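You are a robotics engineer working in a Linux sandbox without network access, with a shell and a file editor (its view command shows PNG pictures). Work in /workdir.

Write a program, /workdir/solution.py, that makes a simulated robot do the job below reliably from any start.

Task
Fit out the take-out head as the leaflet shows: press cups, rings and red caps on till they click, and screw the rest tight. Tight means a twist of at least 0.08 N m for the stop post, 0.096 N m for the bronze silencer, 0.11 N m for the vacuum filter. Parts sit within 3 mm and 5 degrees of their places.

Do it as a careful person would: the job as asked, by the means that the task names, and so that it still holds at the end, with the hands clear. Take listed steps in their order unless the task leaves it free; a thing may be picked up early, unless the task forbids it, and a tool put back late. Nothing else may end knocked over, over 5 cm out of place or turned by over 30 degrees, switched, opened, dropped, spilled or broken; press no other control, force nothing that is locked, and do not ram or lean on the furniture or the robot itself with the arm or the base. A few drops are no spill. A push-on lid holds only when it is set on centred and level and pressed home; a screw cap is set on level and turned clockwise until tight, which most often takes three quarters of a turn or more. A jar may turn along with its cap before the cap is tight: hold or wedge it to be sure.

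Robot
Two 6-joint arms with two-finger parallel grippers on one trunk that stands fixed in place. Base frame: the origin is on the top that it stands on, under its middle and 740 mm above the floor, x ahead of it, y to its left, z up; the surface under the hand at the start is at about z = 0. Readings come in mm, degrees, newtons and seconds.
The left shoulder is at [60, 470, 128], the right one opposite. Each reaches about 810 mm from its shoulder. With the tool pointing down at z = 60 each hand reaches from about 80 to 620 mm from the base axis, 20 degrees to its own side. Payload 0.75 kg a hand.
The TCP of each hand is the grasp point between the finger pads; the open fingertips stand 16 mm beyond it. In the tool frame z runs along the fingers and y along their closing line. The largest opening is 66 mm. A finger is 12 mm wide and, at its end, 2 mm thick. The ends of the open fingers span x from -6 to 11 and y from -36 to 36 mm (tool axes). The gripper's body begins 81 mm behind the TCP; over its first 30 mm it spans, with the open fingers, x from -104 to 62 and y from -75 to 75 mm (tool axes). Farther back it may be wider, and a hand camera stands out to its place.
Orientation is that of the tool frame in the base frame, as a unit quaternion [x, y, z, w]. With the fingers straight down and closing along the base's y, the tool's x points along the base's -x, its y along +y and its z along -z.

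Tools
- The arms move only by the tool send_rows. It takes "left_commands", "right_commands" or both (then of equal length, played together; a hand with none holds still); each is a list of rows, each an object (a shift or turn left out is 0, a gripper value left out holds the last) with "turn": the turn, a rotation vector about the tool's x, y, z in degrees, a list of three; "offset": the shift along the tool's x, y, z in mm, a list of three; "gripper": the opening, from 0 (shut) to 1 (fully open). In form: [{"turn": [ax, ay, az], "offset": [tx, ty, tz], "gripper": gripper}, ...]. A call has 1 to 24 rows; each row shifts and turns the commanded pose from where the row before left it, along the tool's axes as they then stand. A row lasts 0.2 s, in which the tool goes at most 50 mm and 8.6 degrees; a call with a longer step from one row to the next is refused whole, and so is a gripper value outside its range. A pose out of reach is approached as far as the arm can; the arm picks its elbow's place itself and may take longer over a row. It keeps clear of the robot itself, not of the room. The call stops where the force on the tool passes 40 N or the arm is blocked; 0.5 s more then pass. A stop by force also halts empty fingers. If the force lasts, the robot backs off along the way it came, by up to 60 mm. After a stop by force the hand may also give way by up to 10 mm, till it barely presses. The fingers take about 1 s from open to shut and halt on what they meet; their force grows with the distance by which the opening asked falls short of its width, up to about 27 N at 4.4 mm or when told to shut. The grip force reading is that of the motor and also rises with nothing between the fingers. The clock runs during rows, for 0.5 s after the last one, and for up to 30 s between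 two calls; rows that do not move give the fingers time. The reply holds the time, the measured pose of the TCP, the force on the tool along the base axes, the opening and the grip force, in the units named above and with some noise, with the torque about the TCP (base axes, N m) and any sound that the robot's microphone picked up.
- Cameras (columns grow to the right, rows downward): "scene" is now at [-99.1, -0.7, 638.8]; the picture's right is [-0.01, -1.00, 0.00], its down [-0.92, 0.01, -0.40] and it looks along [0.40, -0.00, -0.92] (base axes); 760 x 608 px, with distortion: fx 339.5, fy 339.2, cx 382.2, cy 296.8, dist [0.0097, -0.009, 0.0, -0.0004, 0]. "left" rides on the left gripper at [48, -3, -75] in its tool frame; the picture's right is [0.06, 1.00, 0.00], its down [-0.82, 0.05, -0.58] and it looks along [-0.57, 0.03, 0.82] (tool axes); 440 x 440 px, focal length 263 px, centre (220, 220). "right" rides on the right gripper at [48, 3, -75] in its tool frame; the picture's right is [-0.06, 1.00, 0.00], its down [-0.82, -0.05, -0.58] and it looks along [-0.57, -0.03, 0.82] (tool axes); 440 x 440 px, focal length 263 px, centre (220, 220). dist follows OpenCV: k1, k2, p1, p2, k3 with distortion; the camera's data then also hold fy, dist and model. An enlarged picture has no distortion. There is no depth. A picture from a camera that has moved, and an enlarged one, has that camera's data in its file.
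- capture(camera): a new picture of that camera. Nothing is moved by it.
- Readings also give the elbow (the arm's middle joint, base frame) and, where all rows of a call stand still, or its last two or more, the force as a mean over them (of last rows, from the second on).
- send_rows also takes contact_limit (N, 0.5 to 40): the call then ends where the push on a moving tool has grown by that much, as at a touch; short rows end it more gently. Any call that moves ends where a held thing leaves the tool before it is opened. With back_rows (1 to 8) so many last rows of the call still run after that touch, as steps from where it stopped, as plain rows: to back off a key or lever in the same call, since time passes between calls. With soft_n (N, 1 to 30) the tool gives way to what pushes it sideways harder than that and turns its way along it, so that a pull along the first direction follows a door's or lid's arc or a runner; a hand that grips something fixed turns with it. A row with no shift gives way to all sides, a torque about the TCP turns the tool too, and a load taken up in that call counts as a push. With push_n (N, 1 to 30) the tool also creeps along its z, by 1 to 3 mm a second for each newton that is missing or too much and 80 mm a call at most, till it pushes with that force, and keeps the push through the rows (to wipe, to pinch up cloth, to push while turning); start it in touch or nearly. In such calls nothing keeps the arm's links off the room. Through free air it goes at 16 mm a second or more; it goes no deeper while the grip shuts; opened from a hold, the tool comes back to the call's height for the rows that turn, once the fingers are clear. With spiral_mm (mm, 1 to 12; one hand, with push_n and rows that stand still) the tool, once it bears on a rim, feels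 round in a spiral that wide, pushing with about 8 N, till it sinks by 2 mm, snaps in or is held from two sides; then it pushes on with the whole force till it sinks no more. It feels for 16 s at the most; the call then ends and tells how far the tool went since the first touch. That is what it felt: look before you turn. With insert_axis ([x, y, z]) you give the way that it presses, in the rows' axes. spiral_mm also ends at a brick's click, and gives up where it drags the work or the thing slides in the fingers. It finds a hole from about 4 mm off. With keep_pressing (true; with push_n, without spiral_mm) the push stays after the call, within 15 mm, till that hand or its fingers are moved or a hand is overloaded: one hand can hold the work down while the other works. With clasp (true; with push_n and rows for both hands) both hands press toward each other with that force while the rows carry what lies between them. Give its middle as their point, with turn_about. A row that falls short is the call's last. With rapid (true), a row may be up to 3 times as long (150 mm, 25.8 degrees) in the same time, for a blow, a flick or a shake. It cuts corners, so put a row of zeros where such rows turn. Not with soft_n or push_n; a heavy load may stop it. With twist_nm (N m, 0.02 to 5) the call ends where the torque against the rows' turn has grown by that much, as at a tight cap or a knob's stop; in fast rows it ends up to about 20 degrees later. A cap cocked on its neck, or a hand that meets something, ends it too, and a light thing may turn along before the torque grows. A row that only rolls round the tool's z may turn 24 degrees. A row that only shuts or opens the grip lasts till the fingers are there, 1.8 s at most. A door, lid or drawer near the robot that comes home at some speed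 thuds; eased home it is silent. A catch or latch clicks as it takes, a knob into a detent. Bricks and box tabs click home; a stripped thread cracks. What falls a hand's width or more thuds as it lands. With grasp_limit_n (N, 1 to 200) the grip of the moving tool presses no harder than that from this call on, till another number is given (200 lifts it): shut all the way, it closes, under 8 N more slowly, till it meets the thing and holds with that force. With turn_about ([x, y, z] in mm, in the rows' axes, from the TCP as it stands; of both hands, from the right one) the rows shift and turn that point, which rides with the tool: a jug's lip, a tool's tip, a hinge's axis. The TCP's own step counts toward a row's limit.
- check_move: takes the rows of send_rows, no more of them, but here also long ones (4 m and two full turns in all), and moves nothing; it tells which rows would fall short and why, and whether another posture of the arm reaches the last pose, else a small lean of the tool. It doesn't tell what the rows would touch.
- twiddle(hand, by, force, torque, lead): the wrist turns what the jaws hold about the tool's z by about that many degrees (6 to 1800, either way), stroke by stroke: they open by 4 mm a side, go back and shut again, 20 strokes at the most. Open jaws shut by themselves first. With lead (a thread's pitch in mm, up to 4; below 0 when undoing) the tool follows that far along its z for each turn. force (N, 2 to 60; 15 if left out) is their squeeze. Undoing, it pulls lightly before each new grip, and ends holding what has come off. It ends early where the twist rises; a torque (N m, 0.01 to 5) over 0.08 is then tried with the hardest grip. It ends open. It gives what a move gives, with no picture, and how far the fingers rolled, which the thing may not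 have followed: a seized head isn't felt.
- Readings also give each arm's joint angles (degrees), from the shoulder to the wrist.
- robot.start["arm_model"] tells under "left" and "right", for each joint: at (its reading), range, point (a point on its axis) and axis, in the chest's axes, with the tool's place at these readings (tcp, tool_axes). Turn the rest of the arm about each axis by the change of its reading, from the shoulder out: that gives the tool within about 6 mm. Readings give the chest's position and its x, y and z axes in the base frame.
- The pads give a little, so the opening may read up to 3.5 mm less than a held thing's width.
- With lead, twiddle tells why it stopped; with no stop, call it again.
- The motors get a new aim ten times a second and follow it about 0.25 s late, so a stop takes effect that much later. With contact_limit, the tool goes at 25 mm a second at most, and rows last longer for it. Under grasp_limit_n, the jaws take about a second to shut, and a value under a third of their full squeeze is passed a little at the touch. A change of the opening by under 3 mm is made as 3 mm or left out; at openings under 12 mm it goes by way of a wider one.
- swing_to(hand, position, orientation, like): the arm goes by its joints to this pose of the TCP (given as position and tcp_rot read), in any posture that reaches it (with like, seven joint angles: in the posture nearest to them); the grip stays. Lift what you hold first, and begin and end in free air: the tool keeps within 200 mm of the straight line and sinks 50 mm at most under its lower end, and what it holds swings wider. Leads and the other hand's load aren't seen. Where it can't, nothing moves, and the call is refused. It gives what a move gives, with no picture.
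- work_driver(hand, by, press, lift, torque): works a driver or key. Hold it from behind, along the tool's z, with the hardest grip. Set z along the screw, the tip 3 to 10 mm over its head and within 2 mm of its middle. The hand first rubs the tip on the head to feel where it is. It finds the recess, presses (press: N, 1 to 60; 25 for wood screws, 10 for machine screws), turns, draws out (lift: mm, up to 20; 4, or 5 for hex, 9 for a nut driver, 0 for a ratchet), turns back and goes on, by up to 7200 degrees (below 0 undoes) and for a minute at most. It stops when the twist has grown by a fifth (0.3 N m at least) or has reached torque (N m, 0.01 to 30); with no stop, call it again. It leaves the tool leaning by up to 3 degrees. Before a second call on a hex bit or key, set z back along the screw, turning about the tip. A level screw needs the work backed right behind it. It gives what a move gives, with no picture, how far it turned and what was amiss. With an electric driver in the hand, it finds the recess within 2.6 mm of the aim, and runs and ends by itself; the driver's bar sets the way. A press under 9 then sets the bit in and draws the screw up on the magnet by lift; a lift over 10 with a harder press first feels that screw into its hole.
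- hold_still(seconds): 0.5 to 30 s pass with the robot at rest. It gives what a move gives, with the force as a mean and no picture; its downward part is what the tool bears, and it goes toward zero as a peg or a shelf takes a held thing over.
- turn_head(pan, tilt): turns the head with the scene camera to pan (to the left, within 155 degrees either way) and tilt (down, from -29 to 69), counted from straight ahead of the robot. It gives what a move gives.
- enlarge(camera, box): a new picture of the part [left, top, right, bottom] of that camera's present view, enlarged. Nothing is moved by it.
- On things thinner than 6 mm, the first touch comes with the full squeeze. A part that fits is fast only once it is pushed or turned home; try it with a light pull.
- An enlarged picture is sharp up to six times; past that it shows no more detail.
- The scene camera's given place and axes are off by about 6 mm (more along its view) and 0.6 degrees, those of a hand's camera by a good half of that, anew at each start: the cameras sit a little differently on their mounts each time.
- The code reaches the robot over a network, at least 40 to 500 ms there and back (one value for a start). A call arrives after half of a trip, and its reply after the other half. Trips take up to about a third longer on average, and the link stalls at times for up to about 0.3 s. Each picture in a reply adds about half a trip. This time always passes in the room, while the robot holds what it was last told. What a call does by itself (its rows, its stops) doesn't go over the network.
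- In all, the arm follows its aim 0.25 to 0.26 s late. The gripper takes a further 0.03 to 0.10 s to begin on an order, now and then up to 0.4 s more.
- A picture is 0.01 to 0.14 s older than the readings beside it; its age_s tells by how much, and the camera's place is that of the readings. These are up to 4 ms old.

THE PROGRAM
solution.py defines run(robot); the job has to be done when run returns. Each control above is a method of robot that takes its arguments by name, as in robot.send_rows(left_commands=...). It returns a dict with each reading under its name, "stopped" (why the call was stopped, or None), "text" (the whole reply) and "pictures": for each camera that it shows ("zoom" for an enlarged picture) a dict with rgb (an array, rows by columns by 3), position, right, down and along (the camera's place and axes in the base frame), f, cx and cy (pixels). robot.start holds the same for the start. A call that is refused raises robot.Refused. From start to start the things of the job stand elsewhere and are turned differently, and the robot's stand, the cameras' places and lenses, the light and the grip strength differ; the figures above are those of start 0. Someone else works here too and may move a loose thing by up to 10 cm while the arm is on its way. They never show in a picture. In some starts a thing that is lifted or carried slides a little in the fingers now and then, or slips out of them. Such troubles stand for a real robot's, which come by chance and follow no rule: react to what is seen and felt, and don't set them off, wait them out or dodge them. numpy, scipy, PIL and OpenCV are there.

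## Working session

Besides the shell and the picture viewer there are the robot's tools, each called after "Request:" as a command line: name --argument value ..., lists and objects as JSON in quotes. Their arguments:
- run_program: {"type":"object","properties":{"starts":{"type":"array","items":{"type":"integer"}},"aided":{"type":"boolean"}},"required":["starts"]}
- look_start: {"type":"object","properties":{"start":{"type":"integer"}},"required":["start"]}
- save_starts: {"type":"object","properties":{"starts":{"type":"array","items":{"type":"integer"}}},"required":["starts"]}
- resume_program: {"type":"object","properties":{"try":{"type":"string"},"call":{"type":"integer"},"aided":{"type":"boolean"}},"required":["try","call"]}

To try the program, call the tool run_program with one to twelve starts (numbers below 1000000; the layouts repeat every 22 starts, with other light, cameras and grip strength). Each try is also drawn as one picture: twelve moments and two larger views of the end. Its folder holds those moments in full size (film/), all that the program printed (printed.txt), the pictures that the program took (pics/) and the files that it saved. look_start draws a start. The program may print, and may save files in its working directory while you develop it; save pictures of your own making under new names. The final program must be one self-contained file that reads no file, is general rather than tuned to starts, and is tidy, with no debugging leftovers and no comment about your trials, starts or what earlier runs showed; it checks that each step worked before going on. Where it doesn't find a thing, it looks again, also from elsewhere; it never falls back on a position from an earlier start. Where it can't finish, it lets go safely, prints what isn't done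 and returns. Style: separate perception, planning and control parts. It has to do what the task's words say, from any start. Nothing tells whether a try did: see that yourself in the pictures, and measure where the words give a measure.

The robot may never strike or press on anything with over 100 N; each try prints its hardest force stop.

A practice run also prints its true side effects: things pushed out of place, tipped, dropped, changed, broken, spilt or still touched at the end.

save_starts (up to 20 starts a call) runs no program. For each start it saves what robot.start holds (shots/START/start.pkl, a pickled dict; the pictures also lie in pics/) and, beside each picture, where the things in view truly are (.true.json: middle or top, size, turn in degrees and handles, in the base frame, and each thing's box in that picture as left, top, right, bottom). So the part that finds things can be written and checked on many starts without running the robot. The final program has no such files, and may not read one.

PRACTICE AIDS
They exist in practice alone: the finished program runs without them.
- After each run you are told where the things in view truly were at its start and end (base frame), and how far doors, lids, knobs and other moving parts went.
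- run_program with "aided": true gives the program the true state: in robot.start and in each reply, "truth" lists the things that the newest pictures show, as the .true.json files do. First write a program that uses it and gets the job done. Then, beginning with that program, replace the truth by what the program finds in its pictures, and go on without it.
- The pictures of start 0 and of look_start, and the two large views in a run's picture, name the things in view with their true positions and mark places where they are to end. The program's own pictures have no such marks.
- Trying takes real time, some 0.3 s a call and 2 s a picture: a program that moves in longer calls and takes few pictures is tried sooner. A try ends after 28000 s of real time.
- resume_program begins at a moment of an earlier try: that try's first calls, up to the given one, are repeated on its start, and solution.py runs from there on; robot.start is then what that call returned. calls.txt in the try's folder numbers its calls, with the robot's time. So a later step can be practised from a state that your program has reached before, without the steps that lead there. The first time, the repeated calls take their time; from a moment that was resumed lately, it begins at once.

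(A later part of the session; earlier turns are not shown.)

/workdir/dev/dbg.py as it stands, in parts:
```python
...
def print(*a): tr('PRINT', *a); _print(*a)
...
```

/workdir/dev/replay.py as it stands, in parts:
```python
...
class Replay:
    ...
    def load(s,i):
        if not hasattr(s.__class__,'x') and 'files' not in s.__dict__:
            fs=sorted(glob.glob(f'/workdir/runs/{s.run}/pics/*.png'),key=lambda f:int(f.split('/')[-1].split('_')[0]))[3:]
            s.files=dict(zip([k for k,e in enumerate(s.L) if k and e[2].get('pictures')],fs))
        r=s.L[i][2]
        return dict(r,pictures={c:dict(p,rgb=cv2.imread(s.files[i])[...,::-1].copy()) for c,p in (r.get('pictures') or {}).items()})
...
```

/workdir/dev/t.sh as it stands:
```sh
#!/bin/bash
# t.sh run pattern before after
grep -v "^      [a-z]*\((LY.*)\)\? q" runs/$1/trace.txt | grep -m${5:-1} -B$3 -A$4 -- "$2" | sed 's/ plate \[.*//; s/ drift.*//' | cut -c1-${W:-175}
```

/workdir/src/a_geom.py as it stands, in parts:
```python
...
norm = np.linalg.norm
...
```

Request:
run_program --starts '[8,9,10,20,2,3,4,5,1,13,14,16]' --aided true

```text
start 8: the program ran to its end; ended at 802 s after 528 calls; force stops 0; side effects: none; picture: runs/023_start8/film.png
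truly, at the start (base frame, mm): take-out head plate middle [179.0, 61.0, 25.0], turned -99.0 degrees; suction cup middle [213.0, 458.0, 13.0], turned -66.0 degrees; centring ring middle [183.0, -187.0, 18.0], turned -88.0 degrees; suction cup middle [371.0, 302.0, 13.0], turned -89.0 degrees; centring ring middle [184.0, -249.0, 18.0], turned -115.0 degrees; suction cup middle [120.0, 309.0, 13.0], turned -69.0 degrees; centring ring middle [243.0, -153.0, 18.0], turned -82.0 degrees; suction cup middle [292.0, 266.0, 13.0], turned -87.0 degrees; centring ring middle [176.0, -315.0, 18.0], turned -103.0 degrees; blanking cap middle [147.0, 252.0, 10.0], turned -129.0 degrees; stop post middle [30.0, 210.0, 21.0], turned -85.0 degrees; blanking cap middle [192.0, 244.0, 10.0], turned -108.0 degrees; stop post middle [61.0, 155.0, 21.0], turned -104.0 degrees; bronze silencer middle [12.0, -77.0, 19.0], turned -85.0 degrees; vacuum filter middle [71.0, 271.0, 20.0], turned -109.0 degrees; insulating tape middle [580.0, -470.0, 10.0], turned -90.0 degrees
truly, at the end (base frame, mm): take-out head plate middle [179.0, 60.0, 25.0], turned -99.0 degrees; suction cup middle [167.0, 166.0, 52.0], turned -132.0 degrees; centring ring middle [136.0, -36.0, 50.0], turned -75.0 degrees; suction cup middle [157.0, 98.0, 52.0], turned -153.0 degrees; centring ring middle [157.0, 98.0, 50.0], turned 78.0 degrees; suction cup middle [146.0, 31.0, 52.0], turned -47.0 degrees; centring ring middle [146.0, 31.0, 50.0], turned -58.0 degrees; suction cup middle [136.0, -36.0, 52.0], turned -83.0 degrees; centring ring middle [167.0, 166.0, 50.0], turned 117.0 degrees; blanking cap middle [218.0, 77.0, 42.0], turned -130.0 degrees; stop post middle [30.0, 210.0, 21.0], turned -85.0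 degrees; blanking cap middle [212.0, 33.0, 42.0], turned -135.0 degrees; stop post middle [61.0, 155.0, 21.0], turned -104.0 degrees; bronze silencer middle [12.0, -77.0, 19.0], turned -85.0 degrees; vacuum filter middle [71.0, 271.0, 20.0], turned -109.0 degrees; leaflet middle [394.0, -8.0, 133.0], turned -89.0 degrees
Setback: the right arm was stopped: out of reach
Setback: the right arm was stopped: out of reach
Setback: the right arm was stopped: out of reach
Setback: the right arm was stopped: out of reach
Setback: the right arm was stopped: out of reach
Setback: the right arm was stopped: out of reach
Setback: the right arm was stopped: out of reach
Stopped: no attempt is left
Stopped: the right arm was stopped: out of reach
Not done: bronze silencer, vacuum filter, stop post, stop post
cpu 23 s

start 9: the program ran to its end; ended at 1274 s after 791 calls; force stops 0; side effects: none; picture: runs/023_start9/film.png
truly, at the start (base frame, mm): take-out head plate middle [148.0, -97.0, 25.0], turned -80.0 degrees; suction cup middle [186.0, 351.0, 13.0], turned -104.0 degrees; centring ring middle [179.0, -302.0, 18.0], turned -85.0 degrees; suction cup middle [324.0, 252.0, 13.0], turned -56.0 degrees; centring ring middle [144.0, -365.0, 18.0], turned -104.0 degrees; suction cup middle [250.0, 231.0, 13.0], turned -78.0 degrees; centring ring middle [253.0, -293.0, 18.0], turned -85.0 degrees; suction cup middle [234.0, 108.0, 13.0], turned -80.0 degrees; centring ring middle [280.0, -366.0, 18.0], turned -85.0 degrees; blanking cap middle [234.0, 194.0, 10.0], turned -75.0 degrees; stop post middle [154.0, 100.0, 21.0], turned -82.0 degrees; blanking cap middle [69.0, 77.0, 10.0], turned -56.0 degrees; stop post middle [132.0, 184.0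, 21.0], turned -82.0 degrees; bronze silencer middle [-7.0, -267.0, 19.0], turned -110.0 degrees; vacuum filter middle [151.0, 290.0, 20.0], turned -113.0 degrees; insulating tape middle [580.0, -570.0, 10.0], turned -90.0 degrees
truly, at the end (base frame, mm): take-out head plate middle [150.0, -96.0, 25.0], turned -79.0 degrees; suction cup middle [103.0, -1.0, 52.0], turned -144.0 degrees; centring ring middle [142.0, -201.0, 50.0], turned -63.0 degrees; suction cup middle [116.0, -68.0, 52.0], turned -84.0 degrees; centring ring middle [116.0, -68.0, 50.0], turned -73.0 degrees; suction cup middle [129.0, -135.0, 52.0], turned -151.0 degrees; centring ring middle [129.0, -135.0, 50.0], turned -49.0 degrees; suction cup middle [142.0, -201.0, 52.0], turned -70.0 degrees; centring ring middle [103.0, -1.0, 50.0], turned 22.0 degrees; blanking cap middle [181.0, -68.0, 42.0], turned -79.0 degrees; stop post middle [209.0, -211.0, 53.0], turned 70.0 degrees; blanking cap middle [190.0, -111.0, 42.0], turned -59.0 degrees; stop post middle [162.0, 33.0, 53.0], turned 66.0 degrees; bronze silencer middle [199.0, -160.0, 51.0], turned 1.0 degrees; vacuum filter middle [172.0, -20.0, 52.0], turned 22.0 degrees; insulating tape middle [580.0, -570.0, 10.0], turned -90.0 degrees
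Setback: the suction cup is not where it was
The take-out head is fitted out.
cpu 36 s

start 10: the program ran to its end; ended at 1171 s after 786 calls; force stops 0; side effects: none; picture: runs/023_start10/film.png
truly, at the start (base frame, mm): take-out head plate middle [183.0, -47.0, 25.0], turned -60.0 degrees; suction cup middle [189.0, 312.0, 13.0], turned -67.0 degrees; centring ring middle [158.0, -259.0, 18.0], turned -85.0 degrees; suction cup middle [182.0, 261.0, 13.0], turned -98.0 degrees; centring ring middle [49.0, -274.0, 18.0], turned -95.0 degrees; suction cup middle [289.0, 257.0, 13.0], turned -76.0 degrees; centring ring middle [295.0, -273.0, 18.0], turned -84.0 degrees; suction cup middle [281.0, 170.0, 13.0], turned -55.0 degrees; centring ring middle [223.0, -245.0, 18.0], turned -107.0 degrees; blanking cap middle [233.0, 137.0, 10.0], turned -76.0 degrees; stop post middle [15.0, 184.0, 21.0], turned -77.0 degrees; blanking cap middle [117.0, 211.0, 10.0], turned -119.0 degrees; stop post middle [1.0, 104.0, 21.0], turned -115.0 degrees; bronze silencer middle [124.0, -328.0, 19.0], turned -126.0 degrees; vacuum filter middle [83.0, 310.0, 20.0], turned -107.0 degrees; leaflet middle [471.0, -75.0, 133.0], turned -88.0 degrees
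truly, at the end (base frame, mm): take-out head plate middle [184.0, -47.0, 25.0], turned -61.0 degrees; suction cup middle [110.0, 28.0, 52.0], turned -100.0 degrees; centring ring middle [176.0, -91.0, 50.0], turned -61.0 degrees; suction cup middle [176.0, -91.0, 52.0], turned -95.0 degrees; centring ring middle [143.0, -31.0, 50.0], turned -107.0 degrees; suction cup middle [143.0, -31.0, 52.0], turned -115.0 degrees; centring ring middle [110.0, 28.0, 50.0], turned -40.0 degrees; suction cup middle [209.0, -150.0, 52.0], turned 16.0 degrees; centring ring middle [209.0, -150.0, 50.0], turned -99.0 degrees; blanking cap middle [227.0, -49.0, 42.0], turned -72.0 degrees; stop post middle [156.0, 79.0, 53.0], turned 95.0 degrees; blanking cap middle [205.0, -11.0, 42.0], turned -116.0 degrees; stop post middle [276.0, -138.0, 53.0], turned -84.0 degrees; bronze silencer middle [251.0, -93.0, 51.0], turned 23.0 degrees; vacuum filter middle [182.0, 31.0, 52.0], turned 52.0 degrees; insulating tape middle [580.0, -570.0, 10.0], turned -90.0 degrees
Setback: the suction cup is not between the fingers
The take-out head is fitted out.
cpu 34 s

start 20: the program ran to its end; ended at 1037 s after 697 calls; force stops 0; side effects: none; picture: runs/023_start20/film.png
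truly, at the start (base frame, mm): take-out head plate middle [162.0, -11.0, 25.0], turned -75.0 degrees; suction cup middle [235.0, 374.0, 13.0], turned -68.0 degrees; centring ring middle [120.0, -218.0, 18.0], turned -71.0 degrees; suction cup middle [300.0, 311.0, 13.0], turned -58.0 degrees; centring ring middle [98.0, -329.0, 18.0], turned -84.0 degrees; suction cup middle [141.0, 277.0, 13.0], turned -116.0 degrees; centring ring middle [256.0, -206.0, 18.0], turned -84.0 degrees; suction cup middle [262.0, 203.0, 13.0], turned -88.0 degrees; centring ring middle [238.0, -313.0, 18.0], turned -56.0 degrees; blanking cap middle [219.0, 239.0, 10.0], turned -125.0 degrees; stop post middle [30.0, 104.0, 21.0], turned -84.0 degrees; blanking cap middle [159.0, 208.0, 10.0], turned -68.0 degrees; stop post middle [99.0, 170.0, 21.0], turned -123.0 degrees; bronze silencer middle [193.0, -227.0, 19.0], turned -75.0 degrees; vacuum filter middle [76.0, 253.0, 20.0], turned -112.0 degrees; leaflet middle [392.0, 66.0, 133.0], turned -91.0 degrees
truly, at the end (base frame, mm): take-out head plate middle [169.0, -22.0, 25.0], turned -75.0 degrees; suction cup middle [116.0, 69.0, 52.0], turned -121.0 degrees; centring ring middle [169.0, -128.0, 50.0], turned -74.0 degrees; suction cup middle [133.0, 4.0, 52.0], turned -63.0 degrees; centring ring middle [133.0, 4.0, 50.0], turned -81.0 degrees; suction cup middle [151.0, -62.0, 52.0], turned 73.0 degrees; centring ring middle [151.0, -62.0, 50.0], turned -74.0 degrees; suction cup middle [169.0, -128.0, 52.0], turned 156.0 degrees; centring ring middle [116.0, 69.0, 50.0], turned 137.0 degrees; blanking cap middle [198.0, 9.0, 42.0], turned -145.0 degrees; stop post middle [236.0, -132.0, 53.0], turned -145.0 degrees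; blanking cap middle [210.0, -34.0, 42.0], turned -73.0 degrees; stop post middle [172.0, 107.0, 53.0], turned 44.0 degrees; bronze silencer middle [223.0, -82.0, 51.0], turned 87.0 degrees; vacuum filter middle [186.0, 55.0, 52.0], turned 55.0 degrees; insulating tape middle [580.0, -570.0, 10.0], turned -90.0 degrees
The take-out head is fitted out.
cpu 31 s

start 2: the program ran to its end; ended at 1034 s after 674 calls; force stops 0; side effects: none; picture: runs/023_start2/film.png
truly, at the start (base frame, mm): take-out head plate middle [171.0, 8.0, 25.0], turned -78.0 degrees; suction cup middle [202.0, 422.0, 13.0], turned -80.0 degrees; centring ring middle [126.0, -229.0, 18.0], turned -57.0 degrees; suction cup middle [210.0, 319.0, 13.0], turned -64.0 degrees; centring ring middle [51.0, -339.0, 18.0], turned -58.0 degrees; suction cup middle [220.0, 266.0, 13.0], turned -90.0 degrees; centring ring middle [249.0, -194.0, 18.0], turned -116.0 degrees; suction cup middle [300.0, 90.0, 13.0], turned -115.0 degrees; centring ring middle [244.0, -270.0, 18.0], turned -102.0 degrees; blanking cap middle [135.0, 289.0, 10.0], turned -109.0 degrees; stop post middle [70.0, 197.0, 21.0], turned -116.0 degrees; blanking cap middle [230.0, 187.0, 10.0], turned -123.0 degrees; stop post middle [101.0, 246.0, 21.0], turned -97.0 degrees; bronze silencer middle [62.0, -264.0, 19.0], turned -96.0 degrees; vacuum filter middle [75.0, 319.0, 20.0], turned -96.0 degrees; insulating tape middle [580.0, -520.0, 10.0], turned -90.0 degrees
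truly, at the end (base frame, mm): take-out head plate middle [173.0, 9.0, 25.0], turned -77.0 degrees; suction cup middle [123.0, 102.0, 52.0], turned -140.0 degrees; centring ring middle [154.0, -30.0, 50.0], turned -53.0 degrees; suction cup middle [138.0, 36.0, 52.0], turned -94.0 degrees; centring ring middle [123.0, 102.0, 50.0], turned -90.0 degrees; suction cup middle [154.0, -30.0, 52.0], turned -117.0 degrees; centring ring middle [169.0, -96.0, 50.0], turned -96.0 degrees; suction cup middle [169.0, -96.0, 52.0], turned -108.0 degrees; centring ring middle [138.0, 36.0, 50.0], turned -67.0 degrees; blanking cap middle [203.0, 39.0, 42.0], turned -84.0 degrees; stop post middle [236.0, -103.0, 53.0], turned 60.0 degrees; blanking cap middle [213.0, -4.0, 42.0], turned -137.0 degrees; stop post middle [180.0, 138.0, 53.0], turned 64.0 degrees; bronze silencer middle [224.0, -53.0, 51.0], turned 33.0 degrees; vacuum filter middle [192.0, 86.0, 52.0], turned 67.0 degrees; insulating tape middle [580.0, -520.0, 10.0], turned -90.0 degrees
The take-out head is fitted out.
cpu 28 s

start 3: the program ran to its end; ended at 1424 s after 787 calls; force stops 0; side effects: none; picture: runs/023_start3/film.png
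truly, at the start (base frame, mm): take-out head plate middle [180.0, -80.0, 25.0], turned -66.0 degrees; suction cup middle [233.0, 369.0, 13.0], turned -61.0 degrees; centring ring middle [152.0, -288.0, 18.0], turned -87.0 degrees; suction cup middle [316.0, 278.0, 13.0], turned -110.0 degrees; centring ring middle [67.0, -341.0, 18.0], turned -92.0 degrees; suction cup middle [265.0, 267.0, 13.0], turned -120.0 degrees; centring ring middle [220.0, -276.0, 18.0], turned -64.0 degrees; suction cup middle [246.0, 161.0, 13.0], turned -119.0 degrees; centring ring middle [282.0, -377.0, 18.0], turned -123.0 degrees; blanking cap middle [322.0, 190.0, 10.0], turned -72.0 degrees; stop post middle [146.0, 213.0, 21.0], turned -63.0 degrees; blanking cap middle [117.0, 161.0, 10.0], turned -91.0 degrees; stop post middle [1.0, 120.0, 21.0], turned -107.0 degrees; bronze silencer middle [71.0, -268.0, 19.0], turned -98.0 degrees; vacuum filter middle [45.0, 164.0, 20.0], turned -87.0 degrees; insulating tape middle [580.0, -570.0, 10.0], turned -90.0 degrees
truly, at the end (base frame, mm): take-out head plate middle [187.0, -79.0, 25.0], turned -66.0 degrees; suction cup middle [119.0, 3.0, 52.0], turned -114.0 degrees; centring ring middle [175.0, -121.0, 50.0], turned -76.0 degrees; suction cup middle [147.0, -59.0, 52.0], turned -156.0 degrees; centring ring middle [147.0, -59.0, 50.0], turned -96.0 degrees; suction cup middle [175.0, -121.0, 52.0], turned 162.0 degrees; centring ring middle [203.0, -183.0, 50.0], turned -43.0 degrees; suction cup middle [203.0, -183.0, 52.0], turned -175.0 degrees; centring ring middle [119.0, 3.0, 50.0], turned -27.0 degrees; blanking cap middle [210.0, -44.0, 42.0], turned -130.0 degrees; stop post middle [169.0, 49.0, 53.0], turned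 83.0 degrees; blanking cap middle [229.0, -84.0, 42.0], turned -68.0 degrees; stop post middle [270.0, -177.0, 53.0], turned 15.0 degrees; bronze silencer middle [249.0, -130.0, 51.0], turned 28.0 degrees; vacuum filter middle [191.0, 0.0, 52.0], turned 80.0 degrees; insulating tape middle [580.0, -570.0, 10.0], turned -90.0 degrees
The take-out head is fitted out.
cpu 31 s

start 4: the program ran to its end; ended at 1170 s after 775 calls; force stops 0; side effects: none; picture: runs/023_start4/film.png
truly, at the start (base frame, mm): take-out head plate middle [169.0, -45.0, 25.0], turned -80.0 degrees; suction cup middle [275.0, 348.0, 13.0], turned -86.0 degrees; centring ring middle [190.0, -264.0, 18.0], turned -92.0 degrees; suction cup middle [245.0, 308.0, 13.0], turned -98.0 degrees; centring ring middle [80.0, -342.0, 18.0], turned -58.0 degrees; suction cup middle [240.0, 228.0, 13.0], turned -104.0 degrees; centring ring middle [284.0, -277.0, 18.0], turned -78.0 degrees; suction cup middle [166.0, 136.0, 13.0], turned -91.0 degrees; centring ring middle [170.0, -373.0, 18.0], turned -90.0 degrees; blanking cap middle [81.0, 194.0, 10.0], turned -116.0 degrees; stop post middle [22.0, 202.0, 21.0], turned -113.0 degrees; blanking cap middle [176.0, 216.0, 10.0], turned -99.0 degrees; stop post middle [125.0, 168.0, 21.0], turned -106.0 degrees; bronze silencer middle [106.0, -255.0, 19.0], turned -50.0 degrees; vacuum filter middle [166.0, 284.0, 20.0], turned -53.0 degrees; leaflet middle [409.0, 73.0, 133.0], turned -96.0 degrees
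truly, at the end (base frame, mm): take-out head plate middle [171.0, -43.0, 25.0], turned -79.0 degrees; suction cup middle [125.0, 53.0, 52.0], turned -122.0 degrees; centring ring middle [162.0, -148.0, 50.0], turned -76.0 degrees; suction cup middle [137.0, -14.0, 52.0], turned 161.0 degrees; centring ring middle [137.0, -14.0, 50.0], turned -57.0 degrees; suction cup middle [150.0, -81.0, 52.0], turned 55.0 degrees; centring ring middle [150.0, -81.0, 50.0], turned -41.0 degrees; suction cup middle [162.0, -148.0, 52.0], turned 86.0 degrees; centring ring middle [125.0, 53.0, 50.0], turned -49.0 degrees; blanking cap middle [202.0, -14.0, 42.0], turned -150.0 degrees; stop post middle [184.0, 86.0, 53.0], turned 63.0 degrees; blanking cap middle [210.0, -58.0, 42.0], turned 82.0 degrees; stop post middle [229.0, -158.0, 53.0], turned -162.0 degrees; bronze silencer middle [220.0, -107.0, 51.0], turned 89.0 degrees; vacuum filter middle [194.0, 33.0, 52.0], turned 89.0 degrees; insulating tape middle [580.0, -570.0, 10.0], turned -90.0 degrees
The take-out head is fitted out.
cpu 32 s

start 5: the program ran to its end; ended at 1123 s after 732 calls; force stops 0; side effects: none; picture: runs/023_start5/film.png
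truly, at the start (base frame, mm): take-out head plate middle [191.0, -12.0, 25.0], turned -115.0 degrees; suction cup middle [334.0, 361.0, 13.0], turned -120.0 degrees; centring ring middle [115.0, -256.0, 18.0], turned -106.0 degrees; suction cup middle [205.0, 334.0, 13.0], turned -70.0 degrees; centring ring middle [183.0, -259.0, 18.0], turned -93.0 degrees; suction cup middle [252.0, 278.0, 13.0], turned -76.0 degrees; centring ring middle [302.0, -226.0, 18.0], turned -82.0 degrees; suction cup middle [263.0, 185.0, 13.0], turned -108.0 degrees; centring ring middle [149.0, -363.0, 18.0], turned -87.0 degrees; blanking cap middle [138.0, 182.0, 10.0], turned -96.0 degrees; stop post middle [11.0, 231.0, 21.0], turned -99.0 degrees; blanking cap middle [141.0, 218.0, 10.0], turned -123.0 degrees; stop post middle [79.0, 198.0, 21.0], turned -72.0 degrees; bronze silencer middle [48.0, -142.0, 19.0], turned -109.0 degrees; vacuum filter middle [59.0, 248.0, 20.0], turned -75.0 degrees; leaflet middle [436.0, 90.0, 133.0], turned -95.0 degrees
truly, at the end (base frame, mm): take-out head plate middle [196.0, -13.0, 25.0], turned -114.0 degrees; suction cup middle [212.0, 92.0, 52.0], turned 165.0 degrees; centring ring middle [128.0, -94.0, 50.0], turned -69.0 degrees; suction cup middle [184.0, 30.0, 52.0], turned -102.0 degrees; centring ring middle [212.0, 92.0, 50.0], turned -40.0 degrees; suction cup middle [156.0, -32.0, 52.0], turned -111.0 degrees; centring ring middle [156.0, -32.0, 50.0], turned -30.0 degrees; suction cup middle [128.0, -94.0, 52.0], turned 27.0 degrees; centring ring middle [184.0, 30.0, 50.0], turned -58.0 degrees; blanking cap middle [219.0, -47.0, 42.0], turned -94.0 degrees; stop post middle [279.0, 86.0, 53.0], turned 104.0 degrees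; blanking cap middle [237.0, -7.0, 42.0], turned -119.0 degrees; stop post middle [177.0, -140.0, 53.0], turned 8.0 degrees; bronze silencer middle [199.0, -93.0, 51.0], turned 35.0 degrees; vacuum filter middle [257.0, 36.0, 52.0], turned 131.0 degrees; insulating tape middle [580.0, -520.0, 10.0], turned -90.0 degrees
The take-out head is fitted out.
cpu 29 s

start 1: the program ran to its end; ended at 1143 s after 714 calls; force stops 0; side effects: none; picture: runs/023_start1/film.png
truly, at the start (base frame, mm): take-out head plate middle [197.0, -23.0, 25.0], turned -93.0 degrees; suction cup middle [325.0, 345.0, 13.0], turned -105.0 degrees; centring ring middle [118.0, -306.0, 18.0], turned -89.0 degrees; suction cup middle [167.0, 322.0, 13.0], turned -97.0 degrees; centring ring middle [174.0, -323.0, 18.0], turned -94.0 degrees; suction cup middle [146.0, 223.0, 13.0], turned -99.0 degrees; centring ring middle [246.0, -222.0, 18.0], turned -65.0 degrees; suction cup middle [226.0, 176.0, 13.0], turned -72.0 degrees; centring ring middle [257.0, -339.0, 18.0], turned -67.0 degrees; blanking cap middle [219.0, 260.0, 10.0], turned -122.0 degrees; stop post middle [86.0, 252.0, 21.0], turned -81.0 degrees; blanking cap middle [102.0, 213.0, 10.0], turned -69.0 degrees; stop post middle [39.0, 131.0, 21.0], turned -66.0 degrees; bronze silencer middle [101.0, -171.0, 19.0], turned -89.0 degrees; vacuum filter middle [308.0, 180.0, 20.0], turned -68.0 degrees; leaflet middle [446.0, -180.0, 133.0], turned -85.0 degrees
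truly, at the end (base frame, mm): take-out head plate middle [201.0, -24.0, 25.0], turned -93.0 degrees; suction cup middle [178.0, 79.0, 52.0], turned -153.0 degrees; centring ring middle [171.0, -57.0, 50.0], turned -37.0 degrees; suction cup middle [175.0, 11.0, 52.0], turned -120.0 degrees; centring ring middle [175.0, 11.0, 50.0], turned -67.0 degrees; suction cup middle [171.0, -57.0, 52.0], turned -153.0 degrees; centring ring middle [168.0, -125.0, 50.0], turned -43.0 degrees; suction cup middle [168.0, -125.0, 52.0], turned 46.0 degrees; centring ring middle [178.0, 79.0, 50.0], turned -64.0 degrees; blanking cap middle [238.0, -4.0, 42.0], turned -126.0 degrees; stop post middle [243.0, 98.0, 53.0], turned 88.0 degrees; blanking cap middle [236.0, -48.0, 42.0], turned 86.0 degrees; stop post middle [231.0, -150.0, 53.0], turned -145.0 degrees; bronze silencer middle [233.0, -98.0, 51.0], turned 66.0 degrees; vacuum filter middle [240.0, 44.0, 52.0], turned 64.0 degrees; leaflet middle [446.0, -180.0, 133.0], turned -85.0 degrees
The take-out head is fitted out.
cpu 30 s

start 13: the program ran to its end; ended at 1374 s after 777 calls; force stops 0; side effects: none; picture: runs/023_start13/film.png
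truly, at the start (base frame, mm): take-out head plate middle [165.0, -40.0, 25.0], turned -96.0 degrees; suction cup middle [199.0, 381.0, 13.0], turned -100.0 degrees; centring ring middle [143.0, -242.0, 18.0], turned -118.0 degrees; suction cup middle [390.0, 266.0, 13.0], turned -65.0 degrees; centring ring middle [175.0, -306.0, 18.0], turned -99.0 degrees; suction cup middle [269.0, 209.0, 13.0], turned -62.0 degrees; centring ring middle [256.0, -243.0, 18.0], turned -92.0 degrees; suction cup middle [265.0, 81.0, 13.0], turned -91.0 degrees; centring ring middle [302.0, -310.0, 18.0], turned -72.0 degrees; blanking cap middle [226.0, 147.0, 10.0], turned -83.0 degrees; stop post middle [161.0, 271.0, 21.0], turned -68.0 degrees; blanking cap middle [181.0, 144.0, 10.0], turned -89.0 degrees; stop post middle [120.0, 212.0, 21.0], turned -75.0 degrees; bronze silencer middle [-31.0, -213.0, 19.0], turned -68.0 degrees; vacuum filter middle [113.0, 302.0, 20.0], turned -51.0 degrees; leaflet middle [461.0, -2.0, 133.0], turned -109.0 degrees
truly, at the end (base frame, mm): take-out head plate middle [167.0, -39.0, 25.0], turned -96.0 degrees; suction cup middle [149.0, 66.0, 52.0], turned -143.0 degrees; centring ring middle [130.0, -137.0, 50.0], turned -109.0 degrees; suction cup middle [143.0, -2.0, 52.0], turned -158.0 degrees; centring ring middle [143.0, -2.0, 50.0], turned -83.0 degrees; suction cup middle [136.0, -70.0, 52.0], turned -70.0 degrees; centring ring middle [136.0, -70.0, 50.0], turned -76.0 degrees; suction cup middle [130.0, -137.0, 52.0], turned -138.0 degrees; centring ring middle [149.0, 66.0, 50.0], turned -82.0 degrees; blanking cap middle [205.0, -20.0, 42.0], turned -76.0 degrees; stop post middle [215.0, 81.0, 53.0], turned 81.0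 degrees; blanking cap middle [201.0, -64.0, 42.0], turned 9.0 degrees; stop post middle [191.0, -165.0, 53.0], turned 92.0 degrees; bronze silencer middle [196.0, -114.0, 51.0], turned 42.0 degrees; vacuum filter middle [210.0, 28.0, 52.0], turned 100.0 degrees; insulating tape middle [580.0, -570.0, 10.0], turned -90.0 degrees
The take-out head is fitted out.
cpu 33 s

start 14: the program ran to its end; ended at 1236 s after 750 calls; force stops 0; side effects: none; picture: runs/023_start14/film.png
truly, at the start (base frame, mm): take-out head plate middle [163.0, 9.0, 25.0], turned -92.0 degrees; suction cup middle [277.0, 400.0, 13.0], turned -85.0 degrees; centring ring middle [149.0, -188.0, 18.0], turned -85.0 degrees; suction cup middle [329.0, 327.0, 13.0], turned -114.0 degrees; centring ring middle [106.0, -332.0, 18.0], turned -102.0 degrees; suction cup middle [279.0, 309.0, 13.0], turned -79.0 degrees; centring ring middle [212.0, -177.0, 18.0], turned -88.0 degrees; suction cup middle [274.0, 146.0, 13.0], turned -103.0 degrees; centring ring middle [291.0, -257.0, 18.0], turned -112.0 degrees; blanking cap middle [66.0, 240.0, 10.0], turned -115.0 degrees; stop post middle [21.0, 177.0, 21.0], turned -59.0 degrees; blanking cap middle [64.0, 139.0, 10.0], turned -59.0 degrees; stop post middle [107.0, 253.0, 21.0], turned -84.0 degrees; bronze silencer middle [53.0, -199.0, 19.0], turned -87.0 degrees; vacuum filter middle [169.0, 374.0, 20.0], turned -89.0 degrees; insulating tape middle [580.0, -520.0, 10.0], turned -90.0 degrees
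truly, at the end (base frame, mm): take-out head plate middle [166.0, 10.0, 25.0], turned -91.0 degrees; suction cup middle [140.0, 113.0, 52.0], turned -144.0 degrees; centring ring middle [136.0, -91.0, 50.0], turned -48.0 degrees; suction cup middle [139.0, 45.0, 52.0], turned -90.0 degrees; centring ring middle [140.0, 113.0, 50.0], turned -174.0 degrees; suction cup middle [138.0, -23.0, 52.0], turned -167.0 degrees; centring ring middle [138.0, -23.0, 50.0], turned -70.0 degrees; suction cup middle [136.0, -91.0, 52.0], turned -97.0 degrees; centring ring middle [139.0, 45.0, 50.0], turned -72.0 degrees; blanking cap middle [203.0, 32.0, 42.0], turned -53.0 degrees; stop post middle [200.0, -114.0, 53.0], turned 180.0 degrees; blanking cap middle [202.0, -12.0, 42.0], turned -59.0 degrees; stop post middle [204.0, 134.0, 53.0], turned 76.0 degrees; bronze silencer middle [201.0, -62.0, 51.0], turned 48.0 degrees; vacuum filter middle [203.0, 80.0, 52.0], turned -113.0 degrees; insulating tape middle [580.0, -520.0, 10.0], turned -90.0 degrees
The take-out head is fitted out.
cpu 30 s

start 16: the program ran to its end; ended at 1298 s after 793 calls; force stops 0; side effects: none; picture: runs/023_start16/film.png
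truly, at the start (base frame, mm): take-out head plate middle [123.0, -40.0, 25.0], turned -89.0 degrees; suction cup middle [211.0, 356.0, 13.0], turned -113.0 degrees; centring ring middle [269.0, -229.0, 18.0], turned -88.0 degrees; suction cup middle [130.0, 223.0, 13.0], turned -72.0 degrees; centring ring middle [127.0, -260.0, 18.0], turned -128.0 degrees; suction cup middle [294.0, 97.0, 13.0], turned -73.0 degrees; centring ring middle [181.0, -351.0, 18.0], turned -71.0 degrees; suction cup middle [129.0, 173.0, 13.0], turned -94.0 degrees; centring ring middle [340.0, -340.0, 18.0], turned -79.0 degrees; blanking cap middle [58.0, 255.0, 10.0], turned -82.0 degrees; stop post middle [219.0, 115.0, 21.0], turned -60.0 degrees; blanking cap middle [62.0, 185.0, 10.0], turned -70.0 degrees; stop post middle [14.0, 155.0, 21.0], turned -120.0 degrees; bronze silencer middle [41.0, -254.0, 19.0], turned -105.0 degrees; vacuum filter middle [180.0, 283.0, 20.0], turned -106.0 degrees; insulating tape middle [580.0, -570.0, 10.0], turned -90.0 degrees
truly, at the end (base frame, mm): take-out head plate middle [127.0, -39.0, 25.0], turned -89.0 degrees; suction cup middle [97.0, 62.0, 52.0], turned -163.0 degrees; centring ring middle [100.0, -74.0, 50.0], turned -51.0 degrees; suction cup middle [98.0, -6.0, 52.0], turned -86.0 degrees; centring ring middle [101.0, -142.0, 50.0], turned -113.0 degrees; suction cup middle [101.0, -142.0, 52.0], turned 26.0 degrees; centring ring middle [98.0, -6.0, 50.0], turned -29.0 degrees; suction cup middle [100.0, -74.0, 52.0], turned -66.0 degrees; centring ring middle [97.0, 62.0, 50.0], turned -20.0 degrees; blanking cap middle [163.0, -17.0, 42.0], turned -87.0 degrees; stop post middle [165.0, -163.0, 53.0], turned 108.0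 degrees; blanking cap middle [163.0, -61.0, 42.0], turned -40.0 degrees; stop post middle [161.0, 85.0, 53.0], turned 52.0 degrees; bronze silencer middle [164.0, -111.0, 51.0], turned 31.0 degrees; vacuum filter middle [162.0, 31.0, 52.0], turned 13.0 degrees; insulating tape middle [580.0, -570.0, 10.0], turned -90.0 degrees
The take-out head is fitted out.
cpu 32 s
```

```bash
cd /workdir; W=260 dev/t.sh 023_start8 "bronze silencer (" 0 45
```

```text
#510 fit =========== bronze silencer (36, -72) t=773
#510 pick silencer q0.89 [  8.6 -77.1  18.9]
   #510 plan_route n 17 clr 50 to [230.   0. 230.   0.   0.   0.]
   #515 reachable right roll -150 lean 30 place None clr 12.6 cost 8.7 rank 9
   #516 plan_route n 21 clr 22 to [ 377.   96.  135. -148.    0.   30.]
   #518 settle miss [-0.23  1.2   0.8 ]
   #519 sight_around silencer q0.98 [  7.4 -77.   19.6] moved [-1.23  0.14  0.71] n=4
      >> #521 ["right hand out of reach, approached as far as the arm can: row 1 (row 1: the arm would meet the robot's body; short by 5.0 mm and 1.0 degrees)"]
PRINT Setback: the right arm was stopped: out of reach
      >> #522 ["right hand out of reach, approached as far as the arm can: row 1 (row 1: the arm would meet the robot's body; short by 21.0 mm and 3.0 degrees)"]
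PRINT Setback: the right arm was stopped: out of reach
      >> #523 ["right hand out of reach, approached as far as the arm can: row 1 (row 1: the arm would meet the robot's body; short by 22.0 mm and 3.0 degrees)"]
PRINT Setback: the right arm was stopped: out of reach
      >> #524 ["right hand out of reach, approached as far as the arm can: row 1 (row 1: the arm would meet the robot's body; short by 24.0 mm and 3.0 degrees)"]
PRINT Setback: the right arm was stopped: out of reach
      >> #525 ["right hand out of reach, approached as far as the arm can: row 1 (row 1: the arm would meet the robot's body; short by 23.0 mm and 3.0 degrees)"]
PRINT Setback: the right arm was stopped: out of reach
      >> #526 ["right hand out of reach, approached as far as the arm can: row 1 (row 1: the arm would meet the robot's body; short by 23.0 mm and 3.0 degrees)"]
PRINT Setback: the right arm was stopped: out of reach
      >> #527 ["right hand out of reach, approached as far as the arm can: row 1 (row 1: the arm would meet the robot's body; short by 24.0 mm and 3.0 degrees)"]
PRINT Setback: the right arm was stopped: out of reach
PRINT Stopped: no attempt is left
      >> #528 ["right hand out of reach, approached as far as the arm can: row 1 (row 1: the arm would meet the robot's body; short by 22.0 mm and 3.0 degrees)"]
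PRINT Stopped: the right arm was stopped: out of reach
PRINT Not done: bronze silencer, vacuum filter, stop post, stop post
```

```bash
cd /workdir; W=200 dev/t.sh 023_start10 "Setback" 12 8; echo; W=200 dev/t.sh 023_start9 "Setback" 6 22
```

```text
   #44 settle miss [ 0.14  0.5  -0.75]
   #46 sight_plate right True sup 0.94 len 283 m 357 w 1.00 step [ 1.24 -1.22 -0.66  0.19  0.29  0.08]
   #46 plan_route n 12 clr 87 to [230.   0. 230.   0.   0.   0.]
   #50 sight_plate scene True sup 0.99 len 378 m 525 w 1.00 step [-0.6  -0.76 -0.    0.05 -0.39  0.35]
   #50 survey
#51 fit =========== suction cup (-28, -102) t=81
#51 pick cup q1.00 [283.9 173.4  12.4]
   #51 reachable left roll 0 lean 0 place None clr 15.8 cost -0.1 rank 0
   #52 plan_route n 13 clr 60 to [373. -53. 135.   0.   0.  -0.]
   #54 settle miss [-0.37 -1.07  2.73]
   #55 sight_around cup q1.00 [284.6 174.6  12.9] moved [0.79 1.23 0.53] n=14
   #56 settle miss [-0.12 -0.33 -1.01]
PRINT Setback: the suction cup is not between the fingers
   #58 plan_route n 13 clr 58 to [230.   0. 230.   0.   0.   0.]
   #62 sight_plate scene True sup 0.99 len 378 m 527 w 1.00 step [-0.65 -0.76  0.12  0.07 -0.27  0.36]
   #62 survey
#63 fit =========== suction cup (-28, -102) t=100
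#63 pick cup q1.00 [374.7 194.3  12.3]
   #63 reachable left roll -45 lean 0 place None clr 15.8 cost 1.3 rank 0
   #64 plan_route n 13 clr 24 to [419. -41. 135. -45.   0.   0.]
   #66 settle miss [-0.76 -0.47  0.72]

   #144 set_down cup q1.00 [264.    0.   12.5]
#145 pick cup q1.00 [264.    0.   12.5]
   #144 plan_route n 20 clr 78 to [230.   0. 230.   0.   0.   0.]
   #146 reachable right roll 0 lean 0 place None clr 11.9 cost -9.3 rank 0
   #147 plan_route n 20 clr 55 to [513.  67. 135.   0.   0.   0.]
   #149 settle miss [ 0.8  -0.41 -0.89]
PRINT Setback: the suction cup is not where it was
   #151 plan_route n 20 clr 53 to [230.   0. 230.   0.   0.   0.]
   #155 sight_plate scene True sup 0.99 len 410 m 585 w 1.00 step [ 0.07 -0.    0.44  0.19  0.03  0.15]
   #155 survey
#156 fit =========== suction cup (-28, -34) t=260
#156 pick cup q0.97 [306.6 -54.7  12.7]
   #156 reachable right roll 105 lean 0 place None clr 15.3 cost -6.9 rank 0
   #157 plan_route n 24 clr 57 to [483.  59. 135. 105.   0.   0.]
   #160 settle miss [-2.49 -0.57  1.93]
   #161 sight_around cup q0.86 [307.5 -54.5  13.2] moved [0.96 0.2  0.56] n=13
   #166 settle miss [-0.93  0.11 -0.28]
   #167 sight_again cup q0.86 [307.7 -54.7  12.3] sup 1.00 len 90 m 149 w 1.00 step [ 0.18 -0.28 -0.91 -0.01  0.07  0.  ]
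   #169 pick right w 11.4 held [ 1.06 -0.   19.56] pivot 0
   #170 reachable right roll 0 lean 0 place None clr 4.1 cost -4.1 rank 0
   #170 plan_route n 13 clr 51 to [341.  79. 135.   0.   0.   0.]
   #172 settle miss [-0.45 -1.1  -2.15]
   #174 sight_held True foot [ 0.99  0.01 20.19] pivot 0.7 sup 0.86 len 77 m 110 w 0.69 step [ 0.02 -0.   -0.06  0.03  0.06  0.  ]
   #174 sight_plate right True sup 0.96 len 209 m 242 w 1.00 step [ 0.85  0.15 -0.12  0.07  0.1  -0.23]
   #185 settle miss [1.58 1.   0.14]
   #186 sight_held True foot [ 1.12  0.02 19.6 ] pivot 0.7 sup 0.92 len 83 m 135 w 1.00 step [-0.17  0.02  0.32 -0.02 -0.08  0.  ]
   #187 bear {'sink': 2.5} [ 1.33 -0.03 11.33] F [-0.3, 2.9, 7.0] w 17.4
   #188 bear {'sink': 2.5} [ 1.21 -0.93  9.43] F [1.1, 3.3, 6.6] w 17.4
   #189 bear {'sink': 2.5} [ 0.89 -0.02  8.23] F [-0.5, 0.5, 8.4] w 17.4
```

```bash
cd /workdir; W=200 dev/t.sh 023_start9 "#186 sight_held" 0 22; python3 - <<'E'
import pickle,numpy as np
L=pickle.load(open('runs/023_start9/log.pkl','rb'))
for i in range(167,200):
    n,kw,r=L[i]
    if n=='send_rows':
        t=min([t for t in r['truth'] if t['name']=='suction cup'],key=lambda t:np.linalg.norm(np.array(t['centre'])-r['right_position']))
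        print(i,r['t'],len(kw['right_commands']),r['right_position'],r['right_grip_width'],r['right_grip_force'],t['centre'],t['tilt'],r['stopped'])
E
```

```text
   #186 sight_held True foot [ 1.12  0.02 19.6 ] pivot 0.7 sup 0.92 len 83 m 135 w 1.00 step [-0.17  0.02  0.32 -0.02 -0.08  0.  ]
   #187 bear {'sink': 2.5} [ 1.33 -0.03 11.33] F [-0.3, 2.9, 7.0] w 17.4
   #188 bear {'sink': 2.5} [ 1.21 -0.93  9.43] F [1.1, 3.3, 6.6] w 17.4
   #189 bear {'sink': 2.5} [ 0.89 -0.02  8.23] F [-0.5, 0.5, 8.4] w 17.4
   #190 bear {'sink': 2.5} [ 0.46 -0.31  5.63] F [0.6, 2.7, 6.2] w 17.4
   #191 bear {'sink': 2.5} [ 0.73 -0.33  3.31] F [-0.5, 3.1, 5.9] w 17.4
   #192 bear {'sink': 2.5} [ 0.72 -0.22  1.42] F [0.8, 1.6, 10.0] w 17.4
   #193 bear {'sink': 1.9} [ 0.81 -0.03  1.31] F [0.5, 5.0, 14.0] w 17.4
      >> #194 ['heard: snap']
   #194 bear {'sink': 1.0, 'force': 2.0} [0.28 0.09 0.01] F [-0.3, 4.8, 13.3] w 17.4
   #199 sight_plate right True sup 0.97 len 298 m 411 w 1.00 step [-0.08 -0.39 -0.43 -0.14  0.02 -0.2 ]
   #199 sight_fitted gap 0.40 sup 1.00 len 80 m 139 w 1.00 step [-0.06 -0.14 -9.57  0.27 -0.19 -0.  ]
#200 fit =========== suction cup (-28, 34) t=330
#200 pick cup q1.00 [327.3 250.2  12.4]
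   #200 plan_route n 16 clr 53 to [230.   0. 230.   0.   0.   0.]
   #202 reachable left roll 15 lean 0 place None clr 18.0 cost 0.1 rank 0
   #203 plan_route n 10 clr 18 to [347. -39. 135.  15.   0.  -0.]
   #205 settle miss [-0.79 -0.54  0.75]
   #206 sight_around cup q1.00 [327.6 249.   14. ] moved [ 0.33 -1.13  1.61] n=12
   #213 settle miss [-0.89  0.22  0.25]
   #214 sight_again cup q1.00 [327.3 249.8  15.4] sup 1.00 len 94 m 144 w 1.00 step [-0.29  0.75  1.35 -0.06 -0.2   0.  ]
   #216 pick left w 11.7 held [ 0.84 -0.   18.47] pivot 0
#217 set_down left for right
168 286.0 1 [302.8, -53.7, 21.2] 11.4 33.2 [305.0, -53.0, 13.0] 1 None
169 288.9 11 [300.9, -54.4, 134.4] 11.4 32.7 [304.0, -54.0, 126.0] 1 None
171 292.6 14 [121.4, -134.1, 134.8] 11.4 33.2 [125.0, -134.0, 126.0] 1 None
172 294.9 8 [122.2, -136.8, 103.4] 11.4 33.6 [125.0, -137.0, 95.0] 1 None
175 298.0 8 [124.9, -134.5, 73.5] 17.4 32.9 [127.0, -135.0, 65.0] 1 None
176 299.6 4 [124.0, -135.2, 82.3] 17.4 32.7 [127.0, -136.0, 74.0] 0 None
177 301.9 8 [124.5, -135.1, 74.1] 17.4 33.1 [127.0, -135.0, 66.0] 1 None
178 303.4 4 [121.9, -136.6, 81.8] 17.4 32.9 [125.0, -137.0, 74.0] 0 None
179 305.6 8 [123.3, -136.2, 71.4] 17.4 32.6 [126.0, -136.0, 63.0] 1 None
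180 307.4 5 [122.4, -136.1, 82.4] 17.4 32.4 [125.0, -136.0, 74.0] 0 None
181 309.7 8 [122.0, -136.0, 71.7] 17.4 33.0 [124.0, -136.0, 63.0] 1 None
182 311.4 5 [124.0, -135.9, 84.5] 17.4 33.2 [127.0, -136.0, 76.0] 0 None
183 313.8 8 [122.7, -135.2, 74.2] 17.4 33.6 [125.0, -136.0, 66.0] 1 None
184 315.2 4 [124.9, -136.5, 83.3] 17.4 33.4 [128.0, -137.0, 75.0] 0 None
185 317.5 8 [125.3, -134.4, 72.8] 17.4 33.4 [128.0, -134.0, 65.0] 0 None
187 318.8 1 [125.1, -135.3, 70.9] 17.4 33.4 [128.0, -136.0, 63.0] 0 None
188 319.7 1 [125.0, -136.2, 69.0] 17.4 33.1 [127.0, -136.0, 61.0] 0 None
189 320.6 1 [124.7, -135.3, 67.8] 17.4 32.8 [127.0, -136.0, 60.0] 1 None
190 321.6 1 [124.3, -135.6, 65.2] 17.4 32.4 [127.0, -136.0, 57.0] 0 None
191 322.5 1 [124.6, -135.6, 62.9] 17.4 32.8 [127.0, -136.0, 55.0] 1 None
192 323.4 1 [124.6, -135.5, 61.0] 17.4 33.1 [127.0, -136.0, 53.0] 1 None
193 324.3 1 [124.7, -135.3, 60.9] 17.4 32.6 [127.0, -136.0, 53.0] 1 None
194 325.2 1 [124.2, -135.2, 59.6] 17.4 33.0 [126.0, -135.0, 52.0] 1 None
195 326.1 1 [124.1, -135.3, 59.5] 17.4 32.9 [126.0, -136.0, 52.0] 0 None
196 328.0 1 [124.1, -135.3, 59.5] 32.5 0.1 [126.0, -136.0, 52.0] 0 None
197 330.4 8 [123.7, -135.8, 102.6] 32.5 0.1 [126.0, -136.0, 52.0] 0 None
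```

```bash
cd /workdir; python3 - <<'E'
import pickle,numpy as np
L=pickle.load(open('runs/023_start8/log.pkl','rb'))
for i in range(510,524):
    n,kw,r=L[i]
    print(i,n,r.get('t'),len(kw.get('right_commands',[])),r.get('right_position'),r.get('right_joint angles'),r.get('right_elbow'), r['text'][:260].replace('\n',' | ') if n=='check_move' else '')
E
```

```text
510 send_rows 776.6 0 [295.2, -464.9, 240.6] [0.0, -25.9, 0.0, 112.9, 1.5, 89.3, 1.3] [-18.1, -469.8, 424.1] 
511 send_rows 781.0 0 [295.2, -464.9, 240.6] [0.0, -25.9, 0.0, 112.9, 1.5, 89.3, 1.3] [-18.1, -469.8, 424.1] 
512 check_move None 15 None None None right hand would fall short: row 13 (row 13: the arm would meet the robot's body; short by 9.0 mm and 0.0 degrees; another posture of the arm reaches the last pose)
513 check_move None 15 None None None right hand would fall short: row 13 (row 13: the arm would meet the robot's body; short by 4.0 mm and 0.0 degrees; another posture of the arm reaches the last pose)
514 check_move None 13 None None None right hand would fall short: row 4, 10, 11 (row 4: the arm would meet the robot's body; short by 3.0 mm and 1.0 degrees; another posture of the arm reaches the last pose)
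515 check_move None 15 None None None every row is in reach
516 send_rows 783.4 1 [295.1, -464.9, 240.6] [0.0, -25.9, 0.0, 112.9, 1.5, 89.3, 1.3] [-18.1, -469.8, 424.1] 
517 send_rows 788.6 22 [19.7, -88.4, 138.8] [86.3, -6.8, 0.0, 121.1, 27.8, 43.8, 124.2] [62.0, -445.9, 433.0] 
518 send_rows 791.1 9 [23.9, -88.5, 84.6] [85.7, -1.3, 0.0, 126.8, 35.1, 34.3, 115.1] [63.9, -418.1, 428.8] 
519 capture None 0 None None None 
520 send_rows 794.1 9 [18.2, -77.3, 27.0] [87.6, 8.0, 0.0, 128.7, 45.7, 24.0, 103.4] [64.0, -369.0, 417.0] 
521 send_rows 795.0 6 [17.8, -77.6, 26.9] [87.6, 8.0, 0.0, 128.7, 45.8, 24.1, 103.4] [64.0, -369.0, 417.0] 
522 send_rows 796.0 10 [17.7, -77.5, 27.1] [87.6, 8.0, 0.0, 128.6, 45.8, 24.2, 103.4] [64.0, -369.0, 417.0] 
523 send_rows 797.0 10 [17.7, -77.4, 27.3] [87.6, 8.0, 0.0, 128.6, 45.8, 24.2, 103.4] [63.9, -369.8, 417.0] 
```

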